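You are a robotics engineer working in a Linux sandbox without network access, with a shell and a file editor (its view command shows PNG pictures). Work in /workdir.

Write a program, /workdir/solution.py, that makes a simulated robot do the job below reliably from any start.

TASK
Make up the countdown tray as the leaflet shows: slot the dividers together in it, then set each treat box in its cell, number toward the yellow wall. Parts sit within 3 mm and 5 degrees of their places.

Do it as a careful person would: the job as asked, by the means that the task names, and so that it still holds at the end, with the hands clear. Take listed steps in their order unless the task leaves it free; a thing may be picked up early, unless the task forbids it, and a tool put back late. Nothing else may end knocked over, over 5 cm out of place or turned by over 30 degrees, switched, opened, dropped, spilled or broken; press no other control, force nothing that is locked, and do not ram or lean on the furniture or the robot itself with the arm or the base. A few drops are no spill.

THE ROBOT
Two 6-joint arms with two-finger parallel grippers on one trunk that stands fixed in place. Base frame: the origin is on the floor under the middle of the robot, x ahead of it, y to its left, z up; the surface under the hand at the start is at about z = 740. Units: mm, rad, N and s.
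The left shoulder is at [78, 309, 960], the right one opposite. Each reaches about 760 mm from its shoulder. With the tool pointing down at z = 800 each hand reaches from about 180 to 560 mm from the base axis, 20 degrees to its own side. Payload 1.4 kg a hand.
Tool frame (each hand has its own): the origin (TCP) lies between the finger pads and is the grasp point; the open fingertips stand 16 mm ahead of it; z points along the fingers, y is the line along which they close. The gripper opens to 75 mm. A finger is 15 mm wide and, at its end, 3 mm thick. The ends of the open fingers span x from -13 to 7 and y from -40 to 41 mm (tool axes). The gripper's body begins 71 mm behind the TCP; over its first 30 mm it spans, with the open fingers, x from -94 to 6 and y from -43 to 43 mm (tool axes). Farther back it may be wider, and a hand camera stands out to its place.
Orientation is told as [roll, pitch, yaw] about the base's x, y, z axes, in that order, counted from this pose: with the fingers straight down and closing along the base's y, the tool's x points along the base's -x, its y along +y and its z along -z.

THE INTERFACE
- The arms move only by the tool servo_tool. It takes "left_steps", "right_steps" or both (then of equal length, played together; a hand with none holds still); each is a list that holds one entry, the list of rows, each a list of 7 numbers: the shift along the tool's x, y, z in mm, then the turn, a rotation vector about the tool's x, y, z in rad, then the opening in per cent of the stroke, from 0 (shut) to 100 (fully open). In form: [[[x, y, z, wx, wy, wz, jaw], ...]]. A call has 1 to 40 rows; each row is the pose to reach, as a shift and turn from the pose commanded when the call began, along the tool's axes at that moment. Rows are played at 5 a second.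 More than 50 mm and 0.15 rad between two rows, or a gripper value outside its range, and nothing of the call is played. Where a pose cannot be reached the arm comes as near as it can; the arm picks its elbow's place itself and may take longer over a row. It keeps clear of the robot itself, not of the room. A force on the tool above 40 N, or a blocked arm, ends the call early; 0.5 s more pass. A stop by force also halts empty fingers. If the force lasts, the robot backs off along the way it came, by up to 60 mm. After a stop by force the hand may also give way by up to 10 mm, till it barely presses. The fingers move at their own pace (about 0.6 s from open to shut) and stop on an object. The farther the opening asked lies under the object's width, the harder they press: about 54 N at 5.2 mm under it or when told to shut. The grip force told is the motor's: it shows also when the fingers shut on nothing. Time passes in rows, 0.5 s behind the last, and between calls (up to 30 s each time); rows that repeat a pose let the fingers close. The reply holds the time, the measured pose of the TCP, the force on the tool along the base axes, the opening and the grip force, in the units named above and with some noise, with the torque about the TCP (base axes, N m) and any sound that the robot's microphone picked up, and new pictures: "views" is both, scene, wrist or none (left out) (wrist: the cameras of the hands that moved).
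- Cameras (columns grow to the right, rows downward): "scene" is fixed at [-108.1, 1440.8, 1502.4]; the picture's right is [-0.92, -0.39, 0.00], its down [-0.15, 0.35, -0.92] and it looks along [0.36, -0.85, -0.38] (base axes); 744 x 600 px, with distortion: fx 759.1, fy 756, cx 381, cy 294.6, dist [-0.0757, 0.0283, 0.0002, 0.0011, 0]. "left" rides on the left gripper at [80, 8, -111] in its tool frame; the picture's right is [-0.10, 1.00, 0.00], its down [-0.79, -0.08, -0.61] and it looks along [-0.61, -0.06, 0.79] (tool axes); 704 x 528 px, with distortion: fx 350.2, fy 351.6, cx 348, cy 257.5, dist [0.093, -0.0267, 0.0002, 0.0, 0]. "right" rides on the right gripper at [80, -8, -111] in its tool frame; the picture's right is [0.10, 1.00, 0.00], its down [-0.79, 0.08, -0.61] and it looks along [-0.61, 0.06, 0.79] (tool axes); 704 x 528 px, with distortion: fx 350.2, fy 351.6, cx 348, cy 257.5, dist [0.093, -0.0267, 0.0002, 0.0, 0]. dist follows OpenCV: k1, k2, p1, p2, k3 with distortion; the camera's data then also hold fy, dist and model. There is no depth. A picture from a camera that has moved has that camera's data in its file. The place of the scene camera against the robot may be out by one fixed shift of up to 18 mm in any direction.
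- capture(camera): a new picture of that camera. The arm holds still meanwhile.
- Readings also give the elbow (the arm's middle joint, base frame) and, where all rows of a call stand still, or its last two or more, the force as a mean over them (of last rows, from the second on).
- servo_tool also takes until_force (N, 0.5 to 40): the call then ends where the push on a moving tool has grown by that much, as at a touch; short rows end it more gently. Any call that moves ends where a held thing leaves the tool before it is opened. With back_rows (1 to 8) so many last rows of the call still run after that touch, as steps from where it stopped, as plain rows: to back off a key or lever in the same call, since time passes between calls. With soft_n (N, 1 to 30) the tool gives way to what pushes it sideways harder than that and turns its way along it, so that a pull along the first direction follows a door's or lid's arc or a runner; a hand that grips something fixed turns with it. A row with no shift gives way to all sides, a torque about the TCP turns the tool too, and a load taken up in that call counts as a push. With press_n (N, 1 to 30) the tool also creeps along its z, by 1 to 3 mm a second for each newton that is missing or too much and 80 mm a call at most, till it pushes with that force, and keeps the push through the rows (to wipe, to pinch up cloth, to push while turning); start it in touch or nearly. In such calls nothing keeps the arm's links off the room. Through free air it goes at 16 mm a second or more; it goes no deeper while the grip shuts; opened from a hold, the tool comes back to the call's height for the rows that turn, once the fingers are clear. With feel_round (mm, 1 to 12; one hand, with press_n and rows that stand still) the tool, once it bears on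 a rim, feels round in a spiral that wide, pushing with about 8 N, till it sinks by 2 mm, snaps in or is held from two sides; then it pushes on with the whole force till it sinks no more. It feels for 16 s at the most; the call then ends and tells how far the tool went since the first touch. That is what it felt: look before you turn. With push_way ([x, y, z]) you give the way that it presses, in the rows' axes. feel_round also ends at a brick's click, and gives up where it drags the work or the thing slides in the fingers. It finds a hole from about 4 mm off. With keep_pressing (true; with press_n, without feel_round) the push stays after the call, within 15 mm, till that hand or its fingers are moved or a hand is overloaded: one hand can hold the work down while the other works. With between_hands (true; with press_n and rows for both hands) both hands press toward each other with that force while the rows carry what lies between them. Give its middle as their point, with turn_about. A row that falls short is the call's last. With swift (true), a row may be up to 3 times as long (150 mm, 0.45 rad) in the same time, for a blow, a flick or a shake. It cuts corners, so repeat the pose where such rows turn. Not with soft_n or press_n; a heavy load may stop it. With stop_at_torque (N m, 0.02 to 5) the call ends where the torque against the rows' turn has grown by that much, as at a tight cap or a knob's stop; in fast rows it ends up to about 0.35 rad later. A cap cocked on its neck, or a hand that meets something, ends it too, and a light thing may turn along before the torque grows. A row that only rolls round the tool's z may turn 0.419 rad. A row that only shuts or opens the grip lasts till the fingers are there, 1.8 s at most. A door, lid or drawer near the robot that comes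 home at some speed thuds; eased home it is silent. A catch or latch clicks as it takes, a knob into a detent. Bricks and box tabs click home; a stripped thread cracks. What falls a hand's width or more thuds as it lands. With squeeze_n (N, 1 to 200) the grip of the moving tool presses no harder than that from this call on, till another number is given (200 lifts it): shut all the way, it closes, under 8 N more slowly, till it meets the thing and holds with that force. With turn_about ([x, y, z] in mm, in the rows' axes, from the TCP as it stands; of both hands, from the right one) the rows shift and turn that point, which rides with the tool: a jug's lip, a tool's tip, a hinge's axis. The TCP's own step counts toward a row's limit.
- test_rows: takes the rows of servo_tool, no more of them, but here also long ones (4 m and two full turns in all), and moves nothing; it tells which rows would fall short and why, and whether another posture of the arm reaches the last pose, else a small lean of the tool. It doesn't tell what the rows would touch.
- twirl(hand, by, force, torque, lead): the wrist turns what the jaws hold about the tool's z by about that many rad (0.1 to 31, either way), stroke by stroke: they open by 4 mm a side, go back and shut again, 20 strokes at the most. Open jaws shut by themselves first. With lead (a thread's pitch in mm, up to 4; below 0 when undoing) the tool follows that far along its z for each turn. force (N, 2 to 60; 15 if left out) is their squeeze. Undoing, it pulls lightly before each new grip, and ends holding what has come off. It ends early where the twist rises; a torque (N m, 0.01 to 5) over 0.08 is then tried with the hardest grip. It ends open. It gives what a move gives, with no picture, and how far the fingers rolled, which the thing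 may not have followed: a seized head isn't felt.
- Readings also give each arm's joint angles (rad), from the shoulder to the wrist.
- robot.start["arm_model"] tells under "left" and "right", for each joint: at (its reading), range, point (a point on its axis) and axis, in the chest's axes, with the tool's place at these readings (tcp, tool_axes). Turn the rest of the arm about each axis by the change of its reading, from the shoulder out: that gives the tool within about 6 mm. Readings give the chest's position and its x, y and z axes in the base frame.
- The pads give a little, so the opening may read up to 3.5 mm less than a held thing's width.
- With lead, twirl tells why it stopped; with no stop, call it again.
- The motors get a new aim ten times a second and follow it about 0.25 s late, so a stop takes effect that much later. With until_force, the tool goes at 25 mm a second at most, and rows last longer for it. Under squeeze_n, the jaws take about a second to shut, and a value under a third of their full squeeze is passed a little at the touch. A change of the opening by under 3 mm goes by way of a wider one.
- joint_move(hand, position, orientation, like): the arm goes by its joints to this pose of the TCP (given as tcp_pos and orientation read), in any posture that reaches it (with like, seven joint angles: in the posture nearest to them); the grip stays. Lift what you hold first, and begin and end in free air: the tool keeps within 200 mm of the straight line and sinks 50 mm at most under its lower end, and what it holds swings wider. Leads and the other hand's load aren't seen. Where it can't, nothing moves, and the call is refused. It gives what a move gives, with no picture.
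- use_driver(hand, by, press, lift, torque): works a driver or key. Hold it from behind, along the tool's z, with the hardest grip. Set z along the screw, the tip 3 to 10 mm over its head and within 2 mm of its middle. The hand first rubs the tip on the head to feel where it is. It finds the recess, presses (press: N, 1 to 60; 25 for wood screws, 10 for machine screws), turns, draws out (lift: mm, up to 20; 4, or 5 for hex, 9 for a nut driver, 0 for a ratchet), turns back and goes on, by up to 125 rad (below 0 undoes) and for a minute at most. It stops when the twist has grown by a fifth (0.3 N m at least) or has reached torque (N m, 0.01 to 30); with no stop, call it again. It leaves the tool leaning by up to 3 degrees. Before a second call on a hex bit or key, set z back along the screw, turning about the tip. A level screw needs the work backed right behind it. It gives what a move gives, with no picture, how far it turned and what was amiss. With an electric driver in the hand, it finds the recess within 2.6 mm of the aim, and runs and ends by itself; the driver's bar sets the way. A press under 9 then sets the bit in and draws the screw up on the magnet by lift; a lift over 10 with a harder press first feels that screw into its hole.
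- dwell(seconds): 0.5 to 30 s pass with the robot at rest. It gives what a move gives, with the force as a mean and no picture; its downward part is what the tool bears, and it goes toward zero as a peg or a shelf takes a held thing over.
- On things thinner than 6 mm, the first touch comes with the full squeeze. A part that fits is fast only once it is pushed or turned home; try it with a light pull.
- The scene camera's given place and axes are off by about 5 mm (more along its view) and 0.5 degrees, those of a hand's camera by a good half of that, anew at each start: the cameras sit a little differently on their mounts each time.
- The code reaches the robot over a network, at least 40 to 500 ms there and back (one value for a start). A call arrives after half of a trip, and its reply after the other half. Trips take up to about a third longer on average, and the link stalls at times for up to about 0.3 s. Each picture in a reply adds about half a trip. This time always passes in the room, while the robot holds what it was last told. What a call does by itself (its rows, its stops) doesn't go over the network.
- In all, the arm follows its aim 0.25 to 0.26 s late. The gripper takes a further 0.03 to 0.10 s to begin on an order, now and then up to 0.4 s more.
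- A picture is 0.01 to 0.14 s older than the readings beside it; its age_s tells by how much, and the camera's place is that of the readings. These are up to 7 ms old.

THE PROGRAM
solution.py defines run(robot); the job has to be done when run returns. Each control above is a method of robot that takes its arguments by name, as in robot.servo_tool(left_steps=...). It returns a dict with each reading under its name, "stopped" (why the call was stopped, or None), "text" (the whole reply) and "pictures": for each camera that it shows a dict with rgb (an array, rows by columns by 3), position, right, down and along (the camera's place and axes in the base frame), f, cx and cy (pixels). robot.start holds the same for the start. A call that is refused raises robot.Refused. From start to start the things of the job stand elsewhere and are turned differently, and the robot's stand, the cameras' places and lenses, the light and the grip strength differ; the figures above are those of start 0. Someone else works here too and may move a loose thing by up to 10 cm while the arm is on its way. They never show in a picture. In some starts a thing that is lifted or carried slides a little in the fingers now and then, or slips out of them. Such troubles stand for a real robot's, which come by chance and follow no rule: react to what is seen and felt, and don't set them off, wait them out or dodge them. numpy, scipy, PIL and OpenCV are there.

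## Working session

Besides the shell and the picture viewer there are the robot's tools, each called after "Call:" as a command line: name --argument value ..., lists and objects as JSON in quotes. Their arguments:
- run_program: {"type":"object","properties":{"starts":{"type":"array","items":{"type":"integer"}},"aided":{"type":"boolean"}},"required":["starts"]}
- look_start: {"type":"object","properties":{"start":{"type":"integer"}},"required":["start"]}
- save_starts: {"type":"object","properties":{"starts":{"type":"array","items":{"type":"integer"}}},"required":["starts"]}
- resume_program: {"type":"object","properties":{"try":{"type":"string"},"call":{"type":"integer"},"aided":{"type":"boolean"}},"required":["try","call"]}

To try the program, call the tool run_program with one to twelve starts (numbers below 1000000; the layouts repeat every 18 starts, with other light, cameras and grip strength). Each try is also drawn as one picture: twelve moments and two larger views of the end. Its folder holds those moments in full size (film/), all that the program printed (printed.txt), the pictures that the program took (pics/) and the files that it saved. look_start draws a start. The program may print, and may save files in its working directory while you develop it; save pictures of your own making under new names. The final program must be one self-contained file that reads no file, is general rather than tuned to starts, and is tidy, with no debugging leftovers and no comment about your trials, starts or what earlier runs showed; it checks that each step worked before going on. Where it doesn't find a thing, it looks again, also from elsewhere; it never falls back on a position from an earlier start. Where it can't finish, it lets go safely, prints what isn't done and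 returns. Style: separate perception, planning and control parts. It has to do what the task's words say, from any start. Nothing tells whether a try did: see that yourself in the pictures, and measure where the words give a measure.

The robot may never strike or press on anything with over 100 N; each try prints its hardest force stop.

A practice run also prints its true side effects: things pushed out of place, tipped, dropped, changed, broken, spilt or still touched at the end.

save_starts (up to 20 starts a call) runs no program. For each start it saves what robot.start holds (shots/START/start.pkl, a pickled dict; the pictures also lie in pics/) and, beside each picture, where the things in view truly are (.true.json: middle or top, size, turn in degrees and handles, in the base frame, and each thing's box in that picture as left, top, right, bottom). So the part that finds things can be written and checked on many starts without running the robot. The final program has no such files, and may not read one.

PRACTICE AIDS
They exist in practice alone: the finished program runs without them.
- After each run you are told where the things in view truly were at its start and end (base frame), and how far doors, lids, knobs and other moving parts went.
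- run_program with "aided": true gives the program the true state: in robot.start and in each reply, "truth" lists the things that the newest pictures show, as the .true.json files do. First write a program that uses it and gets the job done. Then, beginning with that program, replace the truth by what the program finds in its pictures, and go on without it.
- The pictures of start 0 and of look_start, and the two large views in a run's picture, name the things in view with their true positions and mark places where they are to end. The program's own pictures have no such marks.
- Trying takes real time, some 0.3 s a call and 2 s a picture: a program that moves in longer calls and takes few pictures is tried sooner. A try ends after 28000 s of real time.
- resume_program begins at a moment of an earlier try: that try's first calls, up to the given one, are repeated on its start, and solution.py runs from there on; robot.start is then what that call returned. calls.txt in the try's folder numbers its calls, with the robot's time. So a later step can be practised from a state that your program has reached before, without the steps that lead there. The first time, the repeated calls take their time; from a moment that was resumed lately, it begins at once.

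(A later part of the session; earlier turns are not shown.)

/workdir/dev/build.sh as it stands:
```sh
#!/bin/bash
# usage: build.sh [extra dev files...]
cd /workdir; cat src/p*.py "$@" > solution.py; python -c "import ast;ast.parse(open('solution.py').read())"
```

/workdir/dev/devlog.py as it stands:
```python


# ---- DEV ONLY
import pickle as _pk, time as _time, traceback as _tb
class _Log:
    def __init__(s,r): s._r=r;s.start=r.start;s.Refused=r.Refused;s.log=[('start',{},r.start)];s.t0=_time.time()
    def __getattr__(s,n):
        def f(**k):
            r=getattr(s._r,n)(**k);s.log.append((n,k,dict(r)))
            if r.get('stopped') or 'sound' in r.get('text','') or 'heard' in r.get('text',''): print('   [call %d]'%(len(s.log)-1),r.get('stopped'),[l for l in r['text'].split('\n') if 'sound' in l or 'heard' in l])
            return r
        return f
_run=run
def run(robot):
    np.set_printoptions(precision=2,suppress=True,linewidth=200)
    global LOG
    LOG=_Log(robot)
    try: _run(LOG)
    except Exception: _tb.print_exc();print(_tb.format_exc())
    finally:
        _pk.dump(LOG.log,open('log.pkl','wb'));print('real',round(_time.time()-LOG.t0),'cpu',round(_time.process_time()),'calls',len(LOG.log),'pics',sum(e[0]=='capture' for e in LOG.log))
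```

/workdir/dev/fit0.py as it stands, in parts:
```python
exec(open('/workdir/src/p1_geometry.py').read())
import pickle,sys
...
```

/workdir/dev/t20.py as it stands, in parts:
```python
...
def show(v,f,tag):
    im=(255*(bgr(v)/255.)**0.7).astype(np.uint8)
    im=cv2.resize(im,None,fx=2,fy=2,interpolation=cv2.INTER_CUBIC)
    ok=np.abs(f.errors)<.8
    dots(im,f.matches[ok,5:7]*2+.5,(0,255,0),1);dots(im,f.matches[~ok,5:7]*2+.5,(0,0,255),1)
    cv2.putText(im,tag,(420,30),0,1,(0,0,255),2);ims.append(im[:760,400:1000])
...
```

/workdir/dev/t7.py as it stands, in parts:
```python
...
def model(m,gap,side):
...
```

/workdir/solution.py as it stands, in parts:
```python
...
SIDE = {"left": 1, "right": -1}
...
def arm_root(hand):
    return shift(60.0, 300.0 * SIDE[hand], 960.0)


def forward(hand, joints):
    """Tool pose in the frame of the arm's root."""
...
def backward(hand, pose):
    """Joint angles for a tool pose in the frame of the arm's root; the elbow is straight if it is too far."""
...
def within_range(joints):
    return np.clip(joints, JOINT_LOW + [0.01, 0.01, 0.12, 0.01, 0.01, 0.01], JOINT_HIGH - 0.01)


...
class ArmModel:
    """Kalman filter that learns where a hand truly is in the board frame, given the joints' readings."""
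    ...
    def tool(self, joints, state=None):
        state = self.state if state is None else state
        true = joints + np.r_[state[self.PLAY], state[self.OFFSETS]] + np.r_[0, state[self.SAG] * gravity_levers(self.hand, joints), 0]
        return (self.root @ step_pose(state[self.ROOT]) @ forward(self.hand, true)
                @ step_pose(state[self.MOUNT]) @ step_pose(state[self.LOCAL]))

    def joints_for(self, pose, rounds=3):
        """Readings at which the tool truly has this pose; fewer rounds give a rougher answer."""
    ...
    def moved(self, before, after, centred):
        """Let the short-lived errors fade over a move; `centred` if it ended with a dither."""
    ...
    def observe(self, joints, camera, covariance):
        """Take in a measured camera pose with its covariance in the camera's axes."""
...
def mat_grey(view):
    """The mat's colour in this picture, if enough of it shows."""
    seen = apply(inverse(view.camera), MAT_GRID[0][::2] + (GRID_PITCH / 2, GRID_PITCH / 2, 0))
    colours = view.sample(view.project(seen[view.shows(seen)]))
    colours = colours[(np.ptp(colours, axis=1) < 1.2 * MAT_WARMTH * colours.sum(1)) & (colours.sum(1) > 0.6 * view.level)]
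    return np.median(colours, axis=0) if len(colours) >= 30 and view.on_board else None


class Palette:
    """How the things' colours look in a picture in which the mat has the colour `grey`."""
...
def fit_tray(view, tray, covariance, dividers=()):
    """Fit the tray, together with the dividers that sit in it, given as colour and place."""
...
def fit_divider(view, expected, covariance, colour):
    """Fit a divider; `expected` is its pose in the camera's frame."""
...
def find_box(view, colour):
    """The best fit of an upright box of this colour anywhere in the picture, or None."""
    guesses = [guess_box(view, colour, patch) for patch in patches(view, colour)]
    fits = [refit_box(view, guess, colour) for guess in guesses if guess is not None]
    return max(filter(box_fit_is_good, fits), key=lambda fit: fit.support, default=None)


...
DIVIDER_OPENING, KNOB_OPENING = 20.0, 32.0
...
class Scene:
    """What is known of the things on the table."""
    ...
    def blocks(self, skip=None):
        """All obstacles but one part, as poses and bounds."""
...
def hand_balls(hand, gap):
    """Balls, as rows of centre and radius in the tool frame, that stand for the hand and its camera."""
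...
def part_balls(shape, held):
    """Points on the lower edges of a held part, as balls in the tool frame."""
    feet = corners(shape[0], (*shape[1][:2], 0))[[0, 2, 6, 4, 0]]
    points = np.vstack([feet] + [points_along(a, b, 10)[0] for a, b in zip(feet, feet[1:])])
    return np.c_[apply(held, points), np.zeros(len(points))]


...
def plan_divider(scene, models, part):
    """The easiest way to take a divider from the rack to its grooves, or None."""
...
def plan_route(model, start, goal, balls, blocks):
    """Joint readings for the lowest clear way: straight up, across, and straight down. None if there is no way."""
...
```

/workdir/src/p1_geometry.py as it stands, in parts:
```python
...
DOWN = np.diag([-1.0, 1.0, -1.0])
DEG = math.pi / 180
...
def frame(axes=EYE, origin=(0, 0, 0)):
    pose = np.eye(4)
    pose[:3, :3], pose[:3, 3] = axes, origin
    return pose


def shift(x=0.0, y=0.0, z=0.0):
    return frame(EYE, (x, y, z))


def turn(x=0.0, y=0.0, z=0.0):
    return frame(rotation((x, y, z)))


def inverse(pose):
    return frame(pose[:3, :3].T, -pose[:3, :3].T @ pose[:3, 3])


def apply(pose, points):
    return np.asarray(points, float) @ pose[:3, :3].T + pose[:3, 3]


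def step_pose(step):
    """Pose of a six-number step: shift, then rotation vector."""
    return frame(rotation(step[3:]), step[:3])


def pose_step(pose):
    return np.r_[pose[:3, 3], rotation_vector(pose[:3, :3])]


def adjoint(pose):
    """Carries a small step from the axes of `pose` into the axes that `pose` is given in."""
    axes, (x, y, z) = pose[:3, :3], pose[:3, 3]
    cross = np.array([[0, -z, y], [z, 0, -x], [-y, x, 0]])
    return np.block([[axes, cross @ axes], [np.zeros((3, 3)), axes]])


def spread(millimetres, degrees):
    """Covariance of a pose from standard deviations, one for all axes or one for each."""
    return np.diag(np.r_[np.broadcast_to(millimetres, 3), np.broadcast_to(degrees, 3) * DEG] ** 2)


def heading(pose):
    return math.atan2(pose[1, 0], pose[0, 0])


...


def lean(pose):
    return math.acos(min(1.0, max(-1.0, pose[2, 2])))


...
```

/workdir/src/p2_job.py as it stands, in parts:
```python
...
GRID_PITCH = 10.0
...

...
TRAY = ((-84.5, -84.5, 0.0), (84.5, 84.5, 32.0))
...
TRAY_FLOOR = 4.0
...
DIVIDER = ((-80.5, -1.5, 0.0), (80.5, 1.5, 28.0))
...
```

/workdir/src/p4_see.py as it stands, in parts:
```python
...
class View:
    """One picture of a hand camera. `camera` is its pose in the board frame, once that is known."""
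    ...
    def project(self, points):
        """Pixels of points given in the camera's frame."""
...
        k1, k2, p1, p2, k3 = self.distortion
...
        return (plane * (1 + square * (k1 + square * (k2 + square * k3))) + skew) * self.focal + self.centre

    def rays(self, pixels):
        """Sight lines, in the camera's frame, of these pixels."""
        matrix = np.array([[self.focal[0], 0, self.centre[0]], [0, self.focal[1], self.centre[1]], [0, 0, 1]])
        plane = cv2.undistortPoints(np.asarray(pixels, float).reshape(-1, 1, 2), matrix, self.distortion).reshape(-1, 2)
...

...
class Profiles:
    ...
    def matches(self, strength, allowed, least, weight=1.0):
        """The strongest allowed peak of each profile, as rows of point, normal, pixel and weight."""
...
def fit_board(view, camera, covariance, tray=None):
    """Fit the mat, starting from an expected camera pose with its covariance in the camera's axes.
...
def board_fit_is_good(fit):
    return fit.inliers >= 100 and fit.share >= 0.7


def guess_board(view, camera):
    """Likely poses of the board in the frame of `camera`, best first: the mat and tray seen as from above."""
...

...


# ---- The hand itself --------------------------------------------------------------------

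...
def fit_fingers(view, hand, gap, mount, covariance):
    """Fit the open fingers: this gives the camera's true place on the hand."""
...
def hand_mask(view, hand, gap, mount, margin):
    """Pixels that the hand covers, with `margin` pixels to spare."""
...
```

```bash
cd /workdir; cat > src/p6_control.py <<'E'
# ======================================================================================
# Control: moving one arm and looking through its camera
# ======================================================================================

OPEN = 75.0
DITHER = (0.016, -0.014, 0.012, -0.010, 0.008, -0.006, 0.004, -0.002)      # a fading shake that undoes the joints' friction
DITHER_SHARES = np.array([0.8, 1.0, -1.0, 1.0, 0.6, 0.6])
GLIDE_DITHER = 0.012


class Setback(Exception):
    """A step did not work out; it may be tried again."""


class Arm:
    """One arm: plays paths, keeps its model up to date and takes pictures."""

    def __init__(self, robot, hand):
        self.robot, self.hand, self.opening = robot, hand, OPEN
        self.cast = np.full(3, 1 / 3)                # the camera's colour cast
        self.droop = np.zeros(6)                     # how far the joints come to rest short of their command
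        self._read(robot.start)
        self.command = self.joints
        mount = np.array([[-0.097 * SIDE[hand], -0.787, -0.609], [0.995, -0.077 * SIDE[hand], -0.06 * SIDE[hand]], [0, -0.612, 0.791]])
        left, _, right = np.linalg.svd(mount)
        self.model = ArmModel(hand, frame(left @ right, (80, 8 * SIDE[hand], -111.5)))
        self.mount_covariance = adjoint(self.model.mount) @ spread((3, 3, 4), 0.3) @ adjoint(self.model.mount).T

    def _read(self, reply):
        roll, pitch, yaw = reply[self.hand + "_orientation"]
        pose = shift(*reply[self.hand + "_tcp_pos"]) @ turn(z=yaw) @ turn(y=pitch) @ turn(x=roll) @ frame(DOWN)
        self.joints = backward(self.hand, inverse(arm_root(self.hand)) @ pose)
        self.gap = reply[self.hand + "_finger_gap"]

    def _arrive(self, reply, centred=False):
        before = self.joints
        self._read(reply)
        self.model.moved(before, self.joints, centred)

    @property
    def pose(self):
        """Where the tool truly is."""
        return self.model.tool(self.joints)

    def anchor(self):
        """Command the present pose outright, so that later rows count from a known pose."""
        self.command = within_range(self.joints)
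        pose = arm_root(self.hand) @ forward(self.hand, self.command)
        axes = pose[:3, :3] @ DOWN
        orientation = [math.atan2(axes[2, 1], axes[2, 2]), -math.asin(axes[2, 0]), math.atan2(axes[1, 0], axes[0, 0])]
        try:
            self._arrive(self.robot.joint_move(hand=self.hand, position=pose[:3, 3].tolist(), orientation=orientation,
                                               like=np.insert(self.command, 2, 0.0).tolist()))
        except self.robot.Refused as refusal:
            print("The", self.hand, "arm refused to hold its pose:", refusal)

    def play(self, path, centred=False):
        """Play a path of joint commands, one to a row."""
        path = [within_range(joints) for joints in path]
        while path:
            part, path = path[:40], path[40:]
            back = inverse(forward(self.hand, self.command))
            rows = [[*pose_step(back @ forward(self.hand, joints)).tolist(), 100 * self.opening / OPEN] for joints in part]
            try:
                reply = self.robot.servo_tool(**{self.hand + "_steps": [rows]})
            except self.robot.Refused as refusal:
                raise Setback(f"a move was refused: {refusal}") from None
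            self._arrive(reply, centred)
            self.command = part[-1]
            if reply["stopped"] or "out of reach" in reply["text"] or np.abs(self.joints - self.command).max() > 0.15:
                self.anchor()
                raise Setback(f"the {self.hand} arm stopped short: {reply['stopped'] or 'pose not reached'}")

    def rows_through(self, waypoints, speed):
        """Joint commands that lead through these joint readings at no more than this speed."""
        path = [self.command]
        for joints in waypoints:
            start, way = path[-1], within_range(joints + self.droop) - path[-1]
            fine = [forward(self.hand, start + way * share) for share in np.linspace(0, 1, 5)]
            steps = np.array([pose_step(inverse(a) @ b) for a, b in zip(fine, fine[1:])])
            count = math.ceil(4 * max(np.linalg.norm(steps[:, :3], axis=1).max() / (speed / 5),
                                      np.linalg.norm(steps[:, 3:], axis=1).max() / 0.135, 0.01))
            path += [start + way * (row + 1) / count for row in range(count)]
        return path[1:]

    def follow(self, waypoints, speed=220.0, exact=False):
        """Move through joint readings. An exact move ends with a dither and learns the droop."""
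        path = self.rows_through(waypoints, speed)
        self.play(path + [path[-1] + swing * DITHER_SHARES for swing in DITHER + (0,) if exact], exact)
        if exact:
            self.droop = np.clip(self.droop + 0.4 * (within_range(waypoints[-1]) - self.joints), -0.025, 0.025)

    def go(self, *poses, speed=220.0, exact=False):
        self.follow([self.model.joints_for(pose) for pose in poses], speed, exact)

    def miss(self, pose, points):
        """How far these points of the tool frame lie from where the pose would put them; height counts less."""
        return float(np.linalg.norm((apply(self.pose, points) - apply(pose, points)) * (1, 1, 0.3), axis=1).max())

    def settle(self, pose, points, tolerance, tries=4):
        """Bring these points of the tool frame close to where the pose puts them."""
        for _ in range(tries):
            self.go(pose, speed=80, exact=True)
            print("      settle %.2f" % self.miss(pose, points), (self.pose - pose)[:3, 3], self.droop * 1000)  # DEV
            if self.miss(pose, points) < tolerance:
                break

    def glide(self, *poses, speed=12.0):
        """Move slowly through these poses, with a dither all the way: the tool keeps to its line and presses softly."""
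        path = self.rows_through([self.model.joints_for(pose) for pose in poses], speed)
        swings = [GLIDE_DITHER * (-1) ** (len(path) - row) for row in range(len(path))] + [*DITHER[2:], 0]
        self.play([path[min(row, len(path) - 1)] + swing * DITHER_SHARES for row, swing in enumerate(swings)], True)

    def grip(self, opening):
        self.opening = opening
        self.play([self.command])

    def capture(self):
        return View(self.robot.capture(camera=self.hand)["pictures"][self.hand])

    def learn_mount(self, view):
        """Find the camera's place on the hand from the open fingers in a picture."""
        fit = fit_fingers(view, self.hand, self.gap, self.model.mount, self.mount_covariance + spread(0.3, 0.02))
        if fit.inliers >= 35:
            self.model.mount, self.mount_covariance = inverse(fit.pose), fit.covariance
        return fit.inliers >= 35

    def learn_board(self, view):
        """Look for the board in a picture and place the arm by it. False if it does not show."""
        camera = self.pose @ self.model.mount
        fit = find_board(view, camera)
        if fit is not None:
            self.model.root = inverse(flat(camera @ fit.pose)) @ self.model.root
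            self._observe(fit)
        return fit is not None

    def _observe(self, fit):
        covariance = np.linalg.inv(fit.information + np.linalg.inv(spread(100, 30)))
        self.model.observe(self.joints, inverse(fit.pose), adjoint(fit.pose) @ covariance @ adjoint(fit.pose).T)

    def locate(self, view, tray):
        """Find the camera's pose and the colours for a picture taken at the present joints."""
        view.hidden = hand_mask(view, self.hand, self.gap, self.model.mount, 3)
        fit = fit_board(view, *self.model.camera(self.joints), tray)
        view.on_board = board_fit_is_good(fit)
        if view.on_board:
            self._observe(fit)
        view.camera = self.pose @ self.model.mount
        grey = mat_grey(view)
        self.cast = self.cast if grey is None else grey / grey.sum()
        view.palette = Palette(0.97 * view.level * self.cast if grey is None else grey)
        view.fit = fit  # DEV
        return view


E
python - <<'E'
p='/workdir/src/p1_geometry.py';s=open(p).read()
s=s.replace('''def lean(pose):''','''def flat(pose):
    """The level pose on the mat that has this pose's place and heading."""
    return shift(*pose[:2, 3]) @ turn(z=heading(pose))


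def lean(pose):''')
open(p,'w').write(s)
p='/workdir/src/p4_see.py';s=open(p).read()
s=s.replace('''def tray_inliers(fit):
    return int(((np.abs(fit.errors) < 0.8) & (fit.matches[:, 2] > 1)).sum())


''','')
s=s.replace('''# ---- The hand itself''','''def find_board(view, camera):
    """Fit of the mat with the tray on it, anywhere in a picture; None if they do not show."""
    fits = [fit_board(view, inverse(guess) @ camera, spread(8, 2)) for guess in guess_board(view, camera)]
    fit = max(fits, key=lambda fit: fit.inliers)
    on_tray = (np.abs(fit.errors) < 0.8) & (fit.matches[:, 2] > 1)
    return fit if board_fit_is_good(fit) and on_tray.sum() >= 35 else None


# ---- The hand itself''')
s=s.replace('''        flat = points[..., :2] / np.maximum(points[..., 2:], 1e-3)
        square = np.minimum((flat ** 2).sum(-1, keepdims=True), 3.0)
        k1, k2, p1, p2, k3 = self.distortion
        skew = 2 * flat * (flat @ [p2, p1])[..., None] + square * [p2, p1]
        return (flat * (1''','''        plane = points[..., :2] / np.maximum(points[..., 2:], 1e-3)
        square = np.minimum((plane ** 2).sum(-1, keepdims=True), 3.0)
        k1, k2, p1, p2, k3 = self.distortion
        skew = 2 * plane * (plane @ [p2, p1])[..., None] + square * [p2, p1]
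        return (plane * (1''').replace('''        flat = cv2.undistortPoints''','''        plane = cv2.undistortPoints''').replace("return np.c_[flat, np.ones(len(flat))]","return np.c_[plane, np.ones(len(plane))]")
open(p,'w').write(s)
p='/workdir/src/p2_job.py';s=open(p).read()
s=s.replace('''RACK = {"black": (125.0, 209.0), "purple": (167.0, 251.0)}         # y of the rack's places''','''RACK = (125.0, 167.0, 209.0, 251.0)                  # y of the places in the mat's divider rack''')
open(p,'w').write(s)
E
cat > src/p7_task.py <<'E'
# ======================================================================================
# The task
# ======================================================================================

def far_lookout(azimuth):
    return np.array([azimuth, 0.3, 1.25, 1.33, math.pi / 2, 0])


def near_lookout(azimuth):
    return np.array([azimuth, -0.15, 1.75, 1.48, math.pi / 2, 0])


PARK = near_lookout(-0.7)
RIM = TRAY[1][2] - TRAY_FLOOR                        # height of the tray's rim over a seated part's underside
DIVIDER_FEET = np.array([(DIVIDER[0][0], 0, 0), (DIVIDER[1][0], 0, 0)])
DIVIDER_TILT = 5 * DEG
SIDE_TRIALS = (0.0, 0.0, 0.7, -0.7, 0.0, 1.3, -1.3, 0.0)


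def tilted_divider(inward, sideways, height, tilt):
    """A divider's pose in the frame of its seat, told by its near lower corner."""
    return shift(DIVIDER[0][0] + inward, sideways, height) @ turn(y=-tilt) @ shift(DIVIDER[1][0])


class Job:
    """Does the leaflet's steps with both arms, one arm at a time."""

    def __init__(self, robot):
        self.robot, self.scene = robot, Scene()
        self.arms = {hand: Arm(robot, hand) for hand in ("right", "left")}
        self.models = {hand: arm.model for hand, arm in self.arms.items()}
        self.busy = None                             # the arm that is not parked

    # ---- Looking ----

    def look(self, arm):
        """Take a picture, and follow the tray in it."""
        view = arm.locate(arm.capture(), self.scene.tray)
        seated = [(part.colour, part.place) for part in self.scene.dividers if part.seated]
        fit = fit_tray(view, self.scene.tray, spread((1, 1, 0.1), (0.05, 0.05, 0.5)), seated)
        if view.on_board and fit.inliers >= 60:
            self.scene.tray = flat(view.camera @ fit.pose)
        print("   look", len(LOG.log) - 1, view.on_board, view.fit.inliers, "tray", fit.inliers, len(fit.errors), self.scene.tray[:2, 3], "%.2f" % (heading(self.scene.tray) / DEG))  # DEV
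        return view

    def get_bearings(self, arm):
        """Learn the arm's camera and its place against the board."""
        arm.anchor()
        arm.learn_mount(View(self.robot.start["pictures"][arm.hand]))
        for lookout in (far_lookout(0.35), far_lookout(0.55), near_lookout(0.5), far_lookout(0.1)):
            arm.follow([lookout])
            view = arm.capture()
            arm.learn_mount(view)
            if arm.learn_board(view):
                self.scene.base = arm.model.root @ step_pose(arm.model.state[ArmModel.ROOT]) @ inverse(arm_root(arm.hand))
                return arm.locate(view, self.scene.tray)
        raise Setback(f"the {arm.hand} camera does not find the mat and the tray")

    def survey(self):
        for arm in self.arms.values():
            views = [self.get_bearings(arm)]
            for lookout in (far_lookout(-0.4), near_lookout(0.0), PARK):
                arm.follow([lookout])
                views.append(self.look(arm))
            for view in views:
                for part in self.scene.boxes:
                    fit = find_box(view, part.colour)
                    if fit is not None:
                        part.pose = fit.place

    # ---- Getting about ----

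    def use(self, hand):
        """Park the other arm and give this one."""
        if self.busy not in (None, self.arms[hand]):
            self.park()
        self.busy = self.arms[hand]
        return self.busy

    def park(self):
        if self.busy is not None:
            self.travel(self.busy, self.busy.model.tool(PARK))
            self.busy = None

    def travel(self, arm, goal, part=None, held=None, exact=False):
        """Go to a pose on a clear way, with an empty hand or holding a part."""
        balls = hand_balls(arm.hand, max(arm.gap, arm.opening))
        if part is not None:
            balls = np.vstack([balls, part_balls(part.shape, held)])
        route = plan_route(arm.model, arm.pose, goal, balls, self.scene.blocks(part))
        if route is None:
            raise Setback("no clear way")
        arm.follow(route, exact=exact)

    # ---- Dividers ----

    def take_divider(self, arm, part, move):
        """Lift a divider out of the rack; gives its pose in the tool frame."""
        arm.opening = DIVIDER_OPENING
        self.travel(arm, shift(z=35) @ part.pose @ move.grasp, exact=True)
        view = self.look(arm)
        fit = fit_divider(view, inverse(view.camera) @ part.pose, spread((2, 1, 0.3), (1, 0.2, 0.5)), part.colour)
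        part.pose = flat(view.camera @ fit.pose)
        print("   rack", fit.inliers, len(fit.errors), part.pose[:3, 3])  # DEV
        arm.glide(part.pose @ move.grasp, speed=25)
        arm.grip(0)
        if not 0.8 < arm.gap < 4.5:
            raise Setback("the fingers did not close on the divider")
        view = self.look(arm)
        fit = fit_divider(view, inverse(view.camera) @ part.pose, spread((1, 0.7, 0.2), (1, 0.2, 0.7)), part.colour)
        held = arm.model.mount @ fit.pose
        print("   held", fit.inliers, len(fit.errors), pose_step(move.grasp @ held) * [1, 1, 1, 57, 57, 57])  # DEV
        arm.glide(shift(z=18) @ part.pose @ inverse(held), speed=25)
        return held

    def recheck_divider(self, arm, part, held):
        """Look at the tray and at the divider in the fingers; gives its pose in the tool frame."""
        view = self.look(arm)
        fit = fit_divider(view, inverse(arm.model.mount) @ held, spread((0.7, 0.1, 0.3), (0.1, 0.2, 0.1)), part.colour)
        print("   recheck", fit.inliers, len(fit.errors), pose_step(inverse(held) @ arm.model.mount @ fit.pose) * [1, 1, 1, 57, 57, 57])  # DEV
        return arm.model.mount @ fit.pose

    def slot_divider(self, arm, part, held, flip):
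        """Dip the near end into its groove, slide it against the wall, lower the far end, and push it home."""
        def seat():
            return self.scene.tray @ part.place @ turn(z=flip)

        def tool_at(*where):
            return seat() @ tilted_divider(*where) @ inverse(held)

        def feet():
            print("      feet", apply(inverse(seat()) @ arm.pose @ held, DIVIDER_FEET).ravel())  # DEV
            return apply(inverse(seat()) @ arm.pose @ held, DIVIDER_FEET)

        self.travel(arm, tool_at(1, 0, RIM + 10, DIVIDER_TILT), part, held, exact=True)
        for sideways in SIDE_TRIALS:
            held = self.recheck_divider(arm, part, held)
            arm.settle(tool_at(1, sideways, RIM + 3.5, DIVIDER_TILT), apply(held, DIVIDER_FEET), 0.7)
            feet()  # DEV
            arm.glide(tool_at(1, sideways, RIM - 8, DIVIDER_TILT))
            if feet()[0, 2] < RIM - 4:
                arm.glide(tool_at(-1.5, sideways, RIM - 8, DIVIDER_TILT), tool_at(-1.5, sideways, RIM - 10, 0))
                if feet()[1, 2] < RIM - 5:
                    arm.glide(tool_at(0, 0, -2.5, 0))
                    if feet()[:, 2].max() < 2:
                        print("   SEATED")  # DEV
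                        return held
            print("   MISSED")  # DEV
            self.look(arm); feet()  # DEV
            arm.glide(shift(z=RIM + 6 - feet()[:, 2].min()) @ arm.pose, speed=25)
        raise Setback("the divider does not enter its grooves")

    def place_divider(self, part):
        move = plan_divider(self.scene, self.models, part)
        arm = self.use(move.hand)
        held = self.take_divider(arm, part, move)
        held = self.slot_divider(arm, part, held, move.flip)
        for _ in range(2):  # DEV
            arm.glide(shift(z=40) @ self.scene.tray @ part.place @ turn(z=move.flip) @ inverse(held), speed=25)  # DEV
            held = self.slot_divider(arm, part, held, move.flip)  # DEV
        arm.grip(10)
        arm.go(shift(z=30) @ arm.pose, speed=60)
        part.seated = True
        self.look(arm)


def run(robot):
    job = Job(robot)
    job.survey()
    for part, y in zip(job.scene.dividers, (125, 209, 167, 251)):
        part.pose = shift(y=y)
    for part in job.scene.dividers:
        print(part.name)
        job.place_divider(part)
    job.park()
E
bash dev/build.sh dev/devlog.py; python -c "
exec(open('solution.py').read())"
```

```text
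(no output)
```

Call:
run_program --starts '[36,19]'

```text
start 36: the program ran to its end; ended at 518 s after 217 calls; force stops 0; side effects: none; picture: runs/007_start36/film.png
truly, at the start (base frame, mm): black divider middle [530.0, 170.0, 760.0], turned 0.0 degrees; purple divider middle [530.0, 212.0, 760.0], turned 0.0 degrees; black divider middle [530.0, 254.0, 760.0], turned 0.0 degrees; purple divider middle [530.0, 296.0, 760.0], turned 0.0 degrees; orange treat box middle [456.0, -464.0, 769.0], turned 135.0 degrees; white treat box middle [310.0, 282.0, 769.0], turned 172.0 degrees; green treat box middle [690.0, -373.0, 775.0], turned 120.0 degrees; purple treat box middle [286.0, -257.0, 769.0], turned 57.0 degrees; yellow treat box middle [673.0, 207.0, 775.0], turned 38.0 degrees; red treat box middle [490.0, -177.0, 775.0], turned 28.0 degrees; teal treat box middle [641.0, -465.0, 769.0], turned 117.0 degrees; pink treat box middle [403.0, 379.0, 773.0], turned -62.0 degrees; black treat box middle [293.0, -357.0, 769.0], turned 148.0 degrees; countdown project board middle [565.0, -5.0, 747.0], turned -90.0 degrees; countdown tray middle [530.0, 45.0, 762.0], turned -90.0 degrees
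truly, at the end (base frame, mm): black divider middle [561.0, 49.0, 764.0], turned -92.0 degrees; purple divider middle [534.0, 24.0, 764.0], turned -2.0 degrees; black divider middle [508.0, 51.0, 764.0], turned -92.0 degrees; purple divider middle [536.0, 76.0, 764.0], turned -2.0 degrees; orange treat box middle [456.0, -464.0, 769.0], turned 135.0 degrees; white treat box middle [310.0, 282.0, 769.0], turned 172.0 degrees; green treat box middle [690.0, -373.0, 775.0], turned 120.0 degrees; purple treat box middle [286.0, -257.0, 769.0], turned 57.0 degrees; yellow treat box middle [673.0, 207.0, 775.0], turned 38.0 degrees; red treat box middle [490.0, -177.0, 775.0], turned 28.0 degrees; teal treat box middle [641.0, -465.0, 769.0], turned 117.0 degrees; pink treat box middle [403.0, 379.0, 773.0], turned -62.0 degrees; black treat box middle [293.0, -357.0, 769.0], turned 148.0 degrees
  -0.25  23.8   82.47  -1.02  27.11]
      feet [-78.5   -0.25  23.8   82.47  -1.02  27.11]
   look 184 True 604 tray 306 332 [4.9  5.34] -1.61
   recheck 75 77 [-0.02  0.01  0.01 -0.01  0.01  0.01]
      settle 1.39 [-1.   -0.78 -0.29] [ 1.   -2.79  5.37 -5.92  0.3   0.52]
      settle 0.69 [-0.2   0.23 -1.48] [ 0.81 -2.66  2.64 -3.02 -0.26  1.63]
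      feet [-79.66   1.18  29.93  80.71   0.73  44.17]
      feet [-79.32   0.59  20.56  81.05   0.86  34.8 ]
      feet [-80.27   0.39  20.31  80.72   0.34  21.13]
      feet [-80.14   0.32   0.01  80.86  -0.04   0.04]
   SEATED
   look 192 True 602 tray 332 348 [4.57 5.58] -1.61
   recheck 74 75 [ 0.01 -0.01  0.02 -0.01  0.    0.  ]
      settle 1.20 [-0.87  0.63 -0.79] [ 0.6  -1.25 -0.8  -2.34 -0.13  0.74]
      settle 1.37 [ 0.71 -0.96  1.46] [ 0.04 -1.27  1.4  -3.27 -0.67  0.43]
      settle 1.35 [ 0.61  0.84 -0.99] [ 1.02 -3.12  3.39 -4.37 -0.26 -0.28]
      settle 1.81 [-1.29  1.05 -1.58] [ 1.22 -1.6  -1.94 -1.38 -0.48 -0.2 ]
      feet [-80.88   1.03  30.04  79.53   1.09  43.82]
      feet [-77.82  -0.09  20.5   82.47  -0.86  35.55]
      feet [-79.2   -0.42  23.85  81.77  -0.64  26.74]
   MISSED
   look 199 True 564 tray 299 323 [4.56 5.44] -1.57
      feet [-79.17  -0.14  23.83  81.81  -0.66  26.69]
      feet [-79.17  -0.14  23.83  81.81  -0.66  26.69]
   look 201 True 625 tray 312 336 [4.59 5.49] -1.59
   recheck 79 79 [-0.03  0.01  0.01 -0.01  0.    0.  ]
      settle 2.45 [ 1.15 -1.38  3.62] [ 0.42 -0.49  1.39 -3.27 -0.03  0.56]
      settle 0.62 [-0.42  0.04 -1.42] [ 0.37 -0.55 -0.79 -1.21  0.24  0.74]
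      feet [-79.95   0.07  30.13  80.45  -0.05  44.06]
      feet [-79.04  -0.03  21.48  81.33  -0.14  35.73]
      feet [-79.28  -0.13  24.43  81.71  -0.08  26.35]
   MISSED
   look 206 True 561 tray 302 321 [4.45 5.55] -1.53
      feet [-79.4   -0.28  24.68  81.59  -0.58  26.63]
      feet [-79.4   -0.28  24.68  81.59  -0.58  26.63]
   look 208 True 594 tray 309 331 [4.5  5.62] -1.60
   recheck 71 72 [-0.04  0.01  0.01 -0.01  0.    0.  ]
      settle 1.37 [ 0.05  1.07 -1.13] [ 0.29 -2.05 -0.22 -1.92  0.19  0.47]
      settle 0.63 [ 0.55 -0.22  0.68] [ 0.89 -3.62  3.9  -5.1   1.91  0.29]
      feet [-79.06   0.33  32.4   81.37   0.47  45.94]
      feet [-78.     0.82  20.12  82.28   1.05  35.42]
      feet [-80.41  -0.05  18.94  80.59  -0.11  19.7 ]
      feet [-79.82  -0.08  -0.12  81.18  -0.3    0.17]
   SEATED
   look 216 True 572 tray 298 355 [4.55 5.65] -1.61
real 964 cpu 12 calls 218 pics 48

start 19: the program ran to its end; ended at 546 s after 216 calls; force stops 0; side effects: none; picture: runs/007_start19/film.png
truly, at the start (base frame, mm): black divider middle [480.0, -30.0, 760.0], turned 0.0 degrees; purple divider middle [480.0, 12.0, 760.0], turned 0.0 degrees; black divider middle [480.0, 54.0, 760.0], turned 0.0 degrees; purple divider middle [480.0, 96.0, 760.0], turned 0.0 degrees; orange treat box middle [299.0, -249.0, 769.0], turned 120.0 degrees; white treat box middle [406.0, 285.0, 769.0], turned 62.0 degrees; green treat box middle [630.0, -237.0, 775.0], turned 11.0 degrees; purple treat box middle [509.0, -681.0, 769.0], turned -111.0 degrees; yellow treat box middle [646.0, 156.0, 775.0], turned -3.0 degrees; red treat box middle [529.0, -321.0, 775.0], turned -104.0 degrees; teal treat box middle [467.0, -479.0, 775.0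], turned 35.0 degrees; pink treat box middle [351.0, 174.0, 773.0], turned 94.0 degrees; black treat box middle [627.0, -367.0, 775.0], turned -35.0 degrees; countdown tray middle [480.0, -155.0, 762.0], turned -90.0 degrees; countdown project board middle [515.0, -205.0, 747.0], turned -90.0 degrees
truly, at the end (base frame, mm): black divider middle [507.0, -160.0, 764.0], turned 89.0 degrees; purple divider middle [480.0, -187.0, 764.0], turned 0.0 degrees; black divider middle [454.0, -160.0, 764.0], turned 89.0 degrees; purple divider middle [481.0, -133.0, 764.0], turned -1.0 degrees; orange treat box middle [299.0, -249.0, 769.0], turned 120.0 degrees; white treat box middle [406.0, 285.0, 769.0], turned 62.0 degrees; green treat box middle [630.0, -237.0, 775.0], turned 11.0 degrees; purple treat box middle [509.0, -681.0, 769.0], turned -111.0 degrees; yellow treat box middle [646.0, 156.0, 775.0], turned -3.0 degrees; red treat box middle [529.0, -321.0, 775.0], turned -104.0 degrees; teal treat box middle [467.0, -479.0, 775.0], turned 35.0 degrees; pink treat box middle [350.0, 174.0, 772.0], turned 93.0 degrees; black treat box middle [627.0, -367.0, 775.0], turned -35.0 degrees
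settle 1.18 [-0.6  -0.6   0.35] [-0.18 -0.98  0.04 -1.64 -0.62  0.66]
      settle 0.35 [-0.12  0.13 -0.83] [-0.45 -2.    0.42 -1.76 -1.19 -0.16]
      feet [-79.67   0.21  30.78  80.73  -0.05  44.58]
      feet [-79.22  -0.55  20.53  81.13  -0.49  34.97]
      feet [-80.7    0.02  19.89  80.3    0.29  20.87]
      feet [-80.44  -0.35   0.35  80.56  -0.16   0.7 ]
   SEATED
   look 179 True 470 tray 307 321 [ 0.79 -4.39] -0.89
purple divider
   look 181 True 653 tray 38 38 [ 0.79 -4.39] -0.89
   rack 128 128 [ -0.06 251.1    0.  ]
   look 184 True 567 tray 31 31 [ 0.79 -4.39] -0.89
   held 84 86 [-1.1  -0.04 -3.19  0.13  0.33  0.03]
   look 187 True 273 tray 277 311 [ 0.71 -4.38] -0.83
   recheck 87 87 [-0.13 -0.04  0.07 -0.05  0.05 -0.03]
      settle 0.76 [ 0.43 -0.58 -0.19] [ 0.16 -1.95  1.25 -1.28 -1.73  1.57]
      settle 1.42 [-0.06 -0.99 -0.88] [ 0.89 -2.43  0.39 -0.35 -2.16  0.28]
      settle 1.44 [-1.06  0.62  0.18] [ 0.36 -1.89  0.93 -3.16 -1.45 -1.08]
      settle 1.23 [0.65 0.62 0.96] [-0.12 -1.08 -0.01 -0.39 -1.94 -0.3 ]
      feet [-78.6    0.51  31.99  81.69   0.82  47.04]
      feet [-79.44  -0.62  20.68  80.91  -0.59  35.11]
      feet [-81.58  -0.18  19.    79.41   0.29  19.83]
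      feet [-80.99   0.59   0.07  80.01   0.8    0.28]
   SEATED
   look 197 True 288 tray 285 313 [ 0.29 -4.73] -0.64
   recheck 84 87 [-0.03 -0.04  0.08 -0.03  0.06 -0.02]
      settle 1.17 [-1.02  0.19 -0.71] [ 0.07 -0.75  0.04 -2.12 -0.73 -0.01]
      settle 0.61 [ 0.25 -0.42 -0.3 ] [ 0.48 -1.41  0.87 -2.88 -0.53  0.99]
      feet [-79.31  -0.58  31.32  81.1   -0.36  45.11]
      feet [-78.04  -0.08  21.35  82.27   0.01  36.26]
      feet [-81.25   0.06  19.28  79.75  -0.3   20.46]
      feet [-79.96  -0.38  -0.04  81.04  -0.07   0.97]
   SEATED
   look 205 True 256 tray 297 319 [ 0.12 -4.71] -0.56
   recheck 85 86 [-0.1  -0.03  0.06 -0.03  0.03 -0.01]
      settle 1.41 [-1.17 -0.14 -0.56] [ 0.17 -0.44 -1.43 -2.51 -0.34  0.12]
      settle 0.89 [-0.51 -0.76 -0.21] [ 0.87  0.45 -3.45 -0.99  0.49  0.39]
      settle 0.95 [0.66 0.57 1.05] [ 0.68  0.14 -0.32 -4.68  0.32 -0.36]
      settle 0.75 [ 0.35 -0.57 -0.7 ] [ 1.36 -0.28 -1.63 -1.88  0.61 -0.22]
      feet [-79.06  -0.43  30.64  81.29  -0.61  45.01]
      feet [-79.42   0.44  20.73  80.94   0.56  35.11]
      feet [-81.91   1.44  19.28  79.09   1.49  19.9 ]
      feet [-79.74   0.05   0.02  81.26   0.06   0.33]
   SEATED
   look 215 True 237 tray 253 300 [ 0.27 -4.64] -0.47
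real 1016 cpu 12 calls 217 pics 52
```

```bash
cd /workdir; for r in runs/007*; do echo $r; grep -c SEATED $r/printed.txt; grep -c MISSED $r/printed.txt; done; grep -v "settle\|recheck" runs/007_start36/printed.txt | cut -c1-100 | awk '!(/feet/ && $0==p){print} {p=$0}' | head -120
```

```text
runs/007_start19
12
10
runs/007_start36
12
8
   look 5 True 979 tray 0 0 [0. 0.] 0.00
   look 7 True 502 tray 163 167 [-0.19  0.33] -0.03
   look 9 True 564 tray 0 0 [-0.19  0.33] -0.03
   look 14 True 489 tray 10 10 [-0.19  0.33] -0.03
   look 16 True 342 tray 105 111 [-0.11  0.44] -0.09
   look 18 True 346 tray 0 0 [-0.11  0.44] -0.09
black divider
   look 20 True 259 tray 160 169 [-0.08  0.32] -0.12
   rack 128 140 [  0.16 125.28   0.  ]
   look 23 True 171 tray 183 205 [-0.09  0.35] -0.12
   held 74 76 [-0.29  0.29 -2.12  0.56  0.27 -0.26]
   look 26 True 478 tray 223 225 [-0.13  0.3 ] -0.00
      feet [-79.56   0.48  31.38  80.83   0.21  45.43]
      feet [-78.74  -0.45  18.8   81.65  -0.19  32.82]
      feet [-82.23   0.37  17.6   78.77   0.03  18.1 ]
      feet [-81.24   0.97  -0.18  79.76   0.97  -0.03]
   SEATED
   look 34 True 473 tray 222 225 [0.38 1.22] 0.07
      feet [-79.89  -0.66  31.41  80.51  -0.28  45.34]
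      feet [-78.3    0.79  23.51  82.07   0.3   37.75]
      feet [-80.36   1.84  23.91  80.6    1.98  27.34]
   MISSED
   look 41 True 400 tray 250 251 [1.83 1.86] -0.50
      feet [-80.97   0.16  24.13  79.97   2.23  27.69]
   look 43 True 469 tray 217 218 [1.68 2.  ] -0.45
      feet [-79.36   0.85  31.88  80.96   0.58  46.64]
      feet [-78.21   0.42  21.99  82.18   0.5   36.06]
      feet [-81.27   0.79  19.42  79.73   0.5   19.81]
      feet [-79.84   0.77   0.48  81.16   0.58   0.84]
   SEATED
   look 53 True 486 tray 221 225 [2.76 2.06] -0.41
      feet [-79.27  -0.37  30.66  81.12  -0.59  44.65]
      feet [-80.89   0.11  19.71  79.51   0.65  33.53]
      feet [-82.09  -0.17  15.52  78.91  -0.    15.64]
      feet [-80.28   0.78  -0.15  80.72   0.81   0.76]
   SEATED
   look 62 True 386 tray 272 279 [3.1  2.06] -0.30
black divider
   look 64 True 697 tray 183 188 [2.81 1.99] -0.31
   rack 112 122 [ -0.2  209.12   0.  ]
   look 67 True 580 tray 145 151 [2.82 1.86] -0.30
   held 68 73 [ 0.47  0.13 -0.04  0.06  0.39 -0.09]
   look 70 True 502 tray 291 294 [3.02 2.08] -0.36
      feet [-80.    -0.27  30.41  80.39  -0.25  44.33]
      feet [-77.35   1.67  22.27  82.95   1.19  37.31]
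      feet [-78.5    1.87  24.16  82.47   1.32  27.32]
   MISSED
   look 76 True 453 tray 268 275 [3.19 2.89] -0.55
      feet [-77.89   1.6   24.62  83.08   1.8   27.92]
   look 78 True 513 tray 273 284 [3.13 2.63] -0.54
      feet [-79.49   0.58  32.37  80.86   0.41  46.78]
      feet [-78.36   1.07  21.06  81.98   1.16  35.65]
      feet [-81.26   1.17  24.75  79.74   1.92  26.01]
   MISSED
   look 82 True 448 tray 274 278 [3.59 2.95] -0.75
      feet [-81.22   0.54  25.43  79.77   2.03  26.78]
   look 84 True 511 tray 277 287 [3.73 2.91] -0.79
      feet [-77.45   1.5   32.78  82.89   1.31  47.36]
      feet [-80.03   0.41  21.19  80.36   0.77  35.16]
      feet [-81.8    1.15  18.48  79.2    0.88  19.12]
      feet [-81.56   1.21   0.17  79.44   1.17  -0.17]
   SEATED
   look 94 True 519 tray 289 291 [4.17 3.73] -0.75
      feet [-79.49  -0.34  31.98  80.9    0.04  46.  ]
      feet [-79.01  -0.13  20.19  81.35  -1.01  34.55]
      feet [-81.81   0.61  16.54  79.19   0.04  17.08]
      feet [-82.03   0.97   0.46  78.97   0.84   0.18]
   SEATED
   look 102 True 533 tray 289 292 [4.07 4.39] -0.84
      feet [-79.52  -0.31  30.37  80.86  -0.24  44.48]
      feet [-79.63   0.65  22.5   80.72   0.49  36.93]
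      feet [-81.16   1.96  24.21  79.83   1.93  26.09]
   MISSED
   look 108 True 463 tray 264 279 [5.06 4.81] -1.37
      feet [-81.3    0.53  24.73  79.68   2.23  26.62]
   look 110 True 492 tray 271 280 [4.99 4.79] -1.32
      feet [-79.31  -0.    32.22  81.05   0.18  46.54]
      feet [-79.33   0.03  19.27  81.08  -0.35  32.97]
      feet [-81.94   0.91  18.51  79.06   0.73  19.01]
      feet [-81.2    1.46   0.49  79.8    0.99   0.51]
   SEATED
   look 117 True 419 tray 270 302 [5.51 5.3 ] -1.41
purple divider
   look 119 True 634 tray 235 254 [5.45 5.21] -1.61
   rack 102 108 [ -0.15 167.38   0.  ]
   look 122 True 500 tray 148 188 [4.96 5.33] -1.64
   held 76 78 [-0.61  0.21 -0.72  0.2   0.23 -0.17]
   look 125 True 527 tray 286 311 [5.58 5.12] -1.47
      feet [-79.67  -0.12  30.68  80.73  -0.57  44.59]
      feet [-79.63   0.31  20.38  80.73   0.62  34.77]
      feet [-80.66   0.32  18.5   80.33   0.73  19.93]
      feet [-79.47  -0.06   0.26  81.53   0.31   0.74]
   SEATED
   look 135 True 538 tray 316 318 [5.47 5.38] -1.46
      feet [-79.2   -0.18  31.11  81.15  -0.11  45.65]
      feet [-79.07   0.27  21.4   81.27   0.01  35.94]
      feet [-80.66  -0.24  19.23  80.34   0.01  19.99]
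      feet [-79.91   0.27   0.32  81.09   0.52   1.09]
   SEATED
   look 142 True 513 tray 314 317 [4.7  5.63] -1.55
      feet [-79.27   0.16  31.45  81.13   0.05  45.34]
      feet [-78.64  -0.16  21.73  81.66  -0.14  36.74]
      feet [-81.1    0.14  19.04  79.9   -0.13  19.31]
      feet [-80.18  -0.72   0.49  80.81  -1.64   1.24]
   SEATED
   look 150 True 473 tray 297 326 [4.75 5.46] -1.57
purple divider
   look 152 True 735 tray 120 122 [4.4 5.4] -1.43
   rack 100 112 [ -0.18 250.15   0.  ]
   look 155 True 653 tray 85 87 [4.44 5.24] -1.38
   held 68 68 [ 1.23  0.12  0.77  0.16  0.07 -0.13]
   look 158 True 588 tray 316 347 [4.56 5.53] -1.54
      feet [-79.02  -0.07  32.26  81.37  -0.34  46.26]
      feet [-78.74  -0.57  22.22  81.57  -0.85  37.18]
      feet [-80.21  -0.36  19.15  80.79  -0.38  20.66]
      feet [-80.08  -0.61  -0.09  80.92  -0.79   1.1 ]
   SEATED
   look 167 True 596 tray 322 346 [4.72 5.5 ] -1.64
      feet [-79.52  -0.21  32.07  80.85  -0.26  46.31]
      feet [-78.01  -1.45  21.81  82.23  -1.5   37.49]
```

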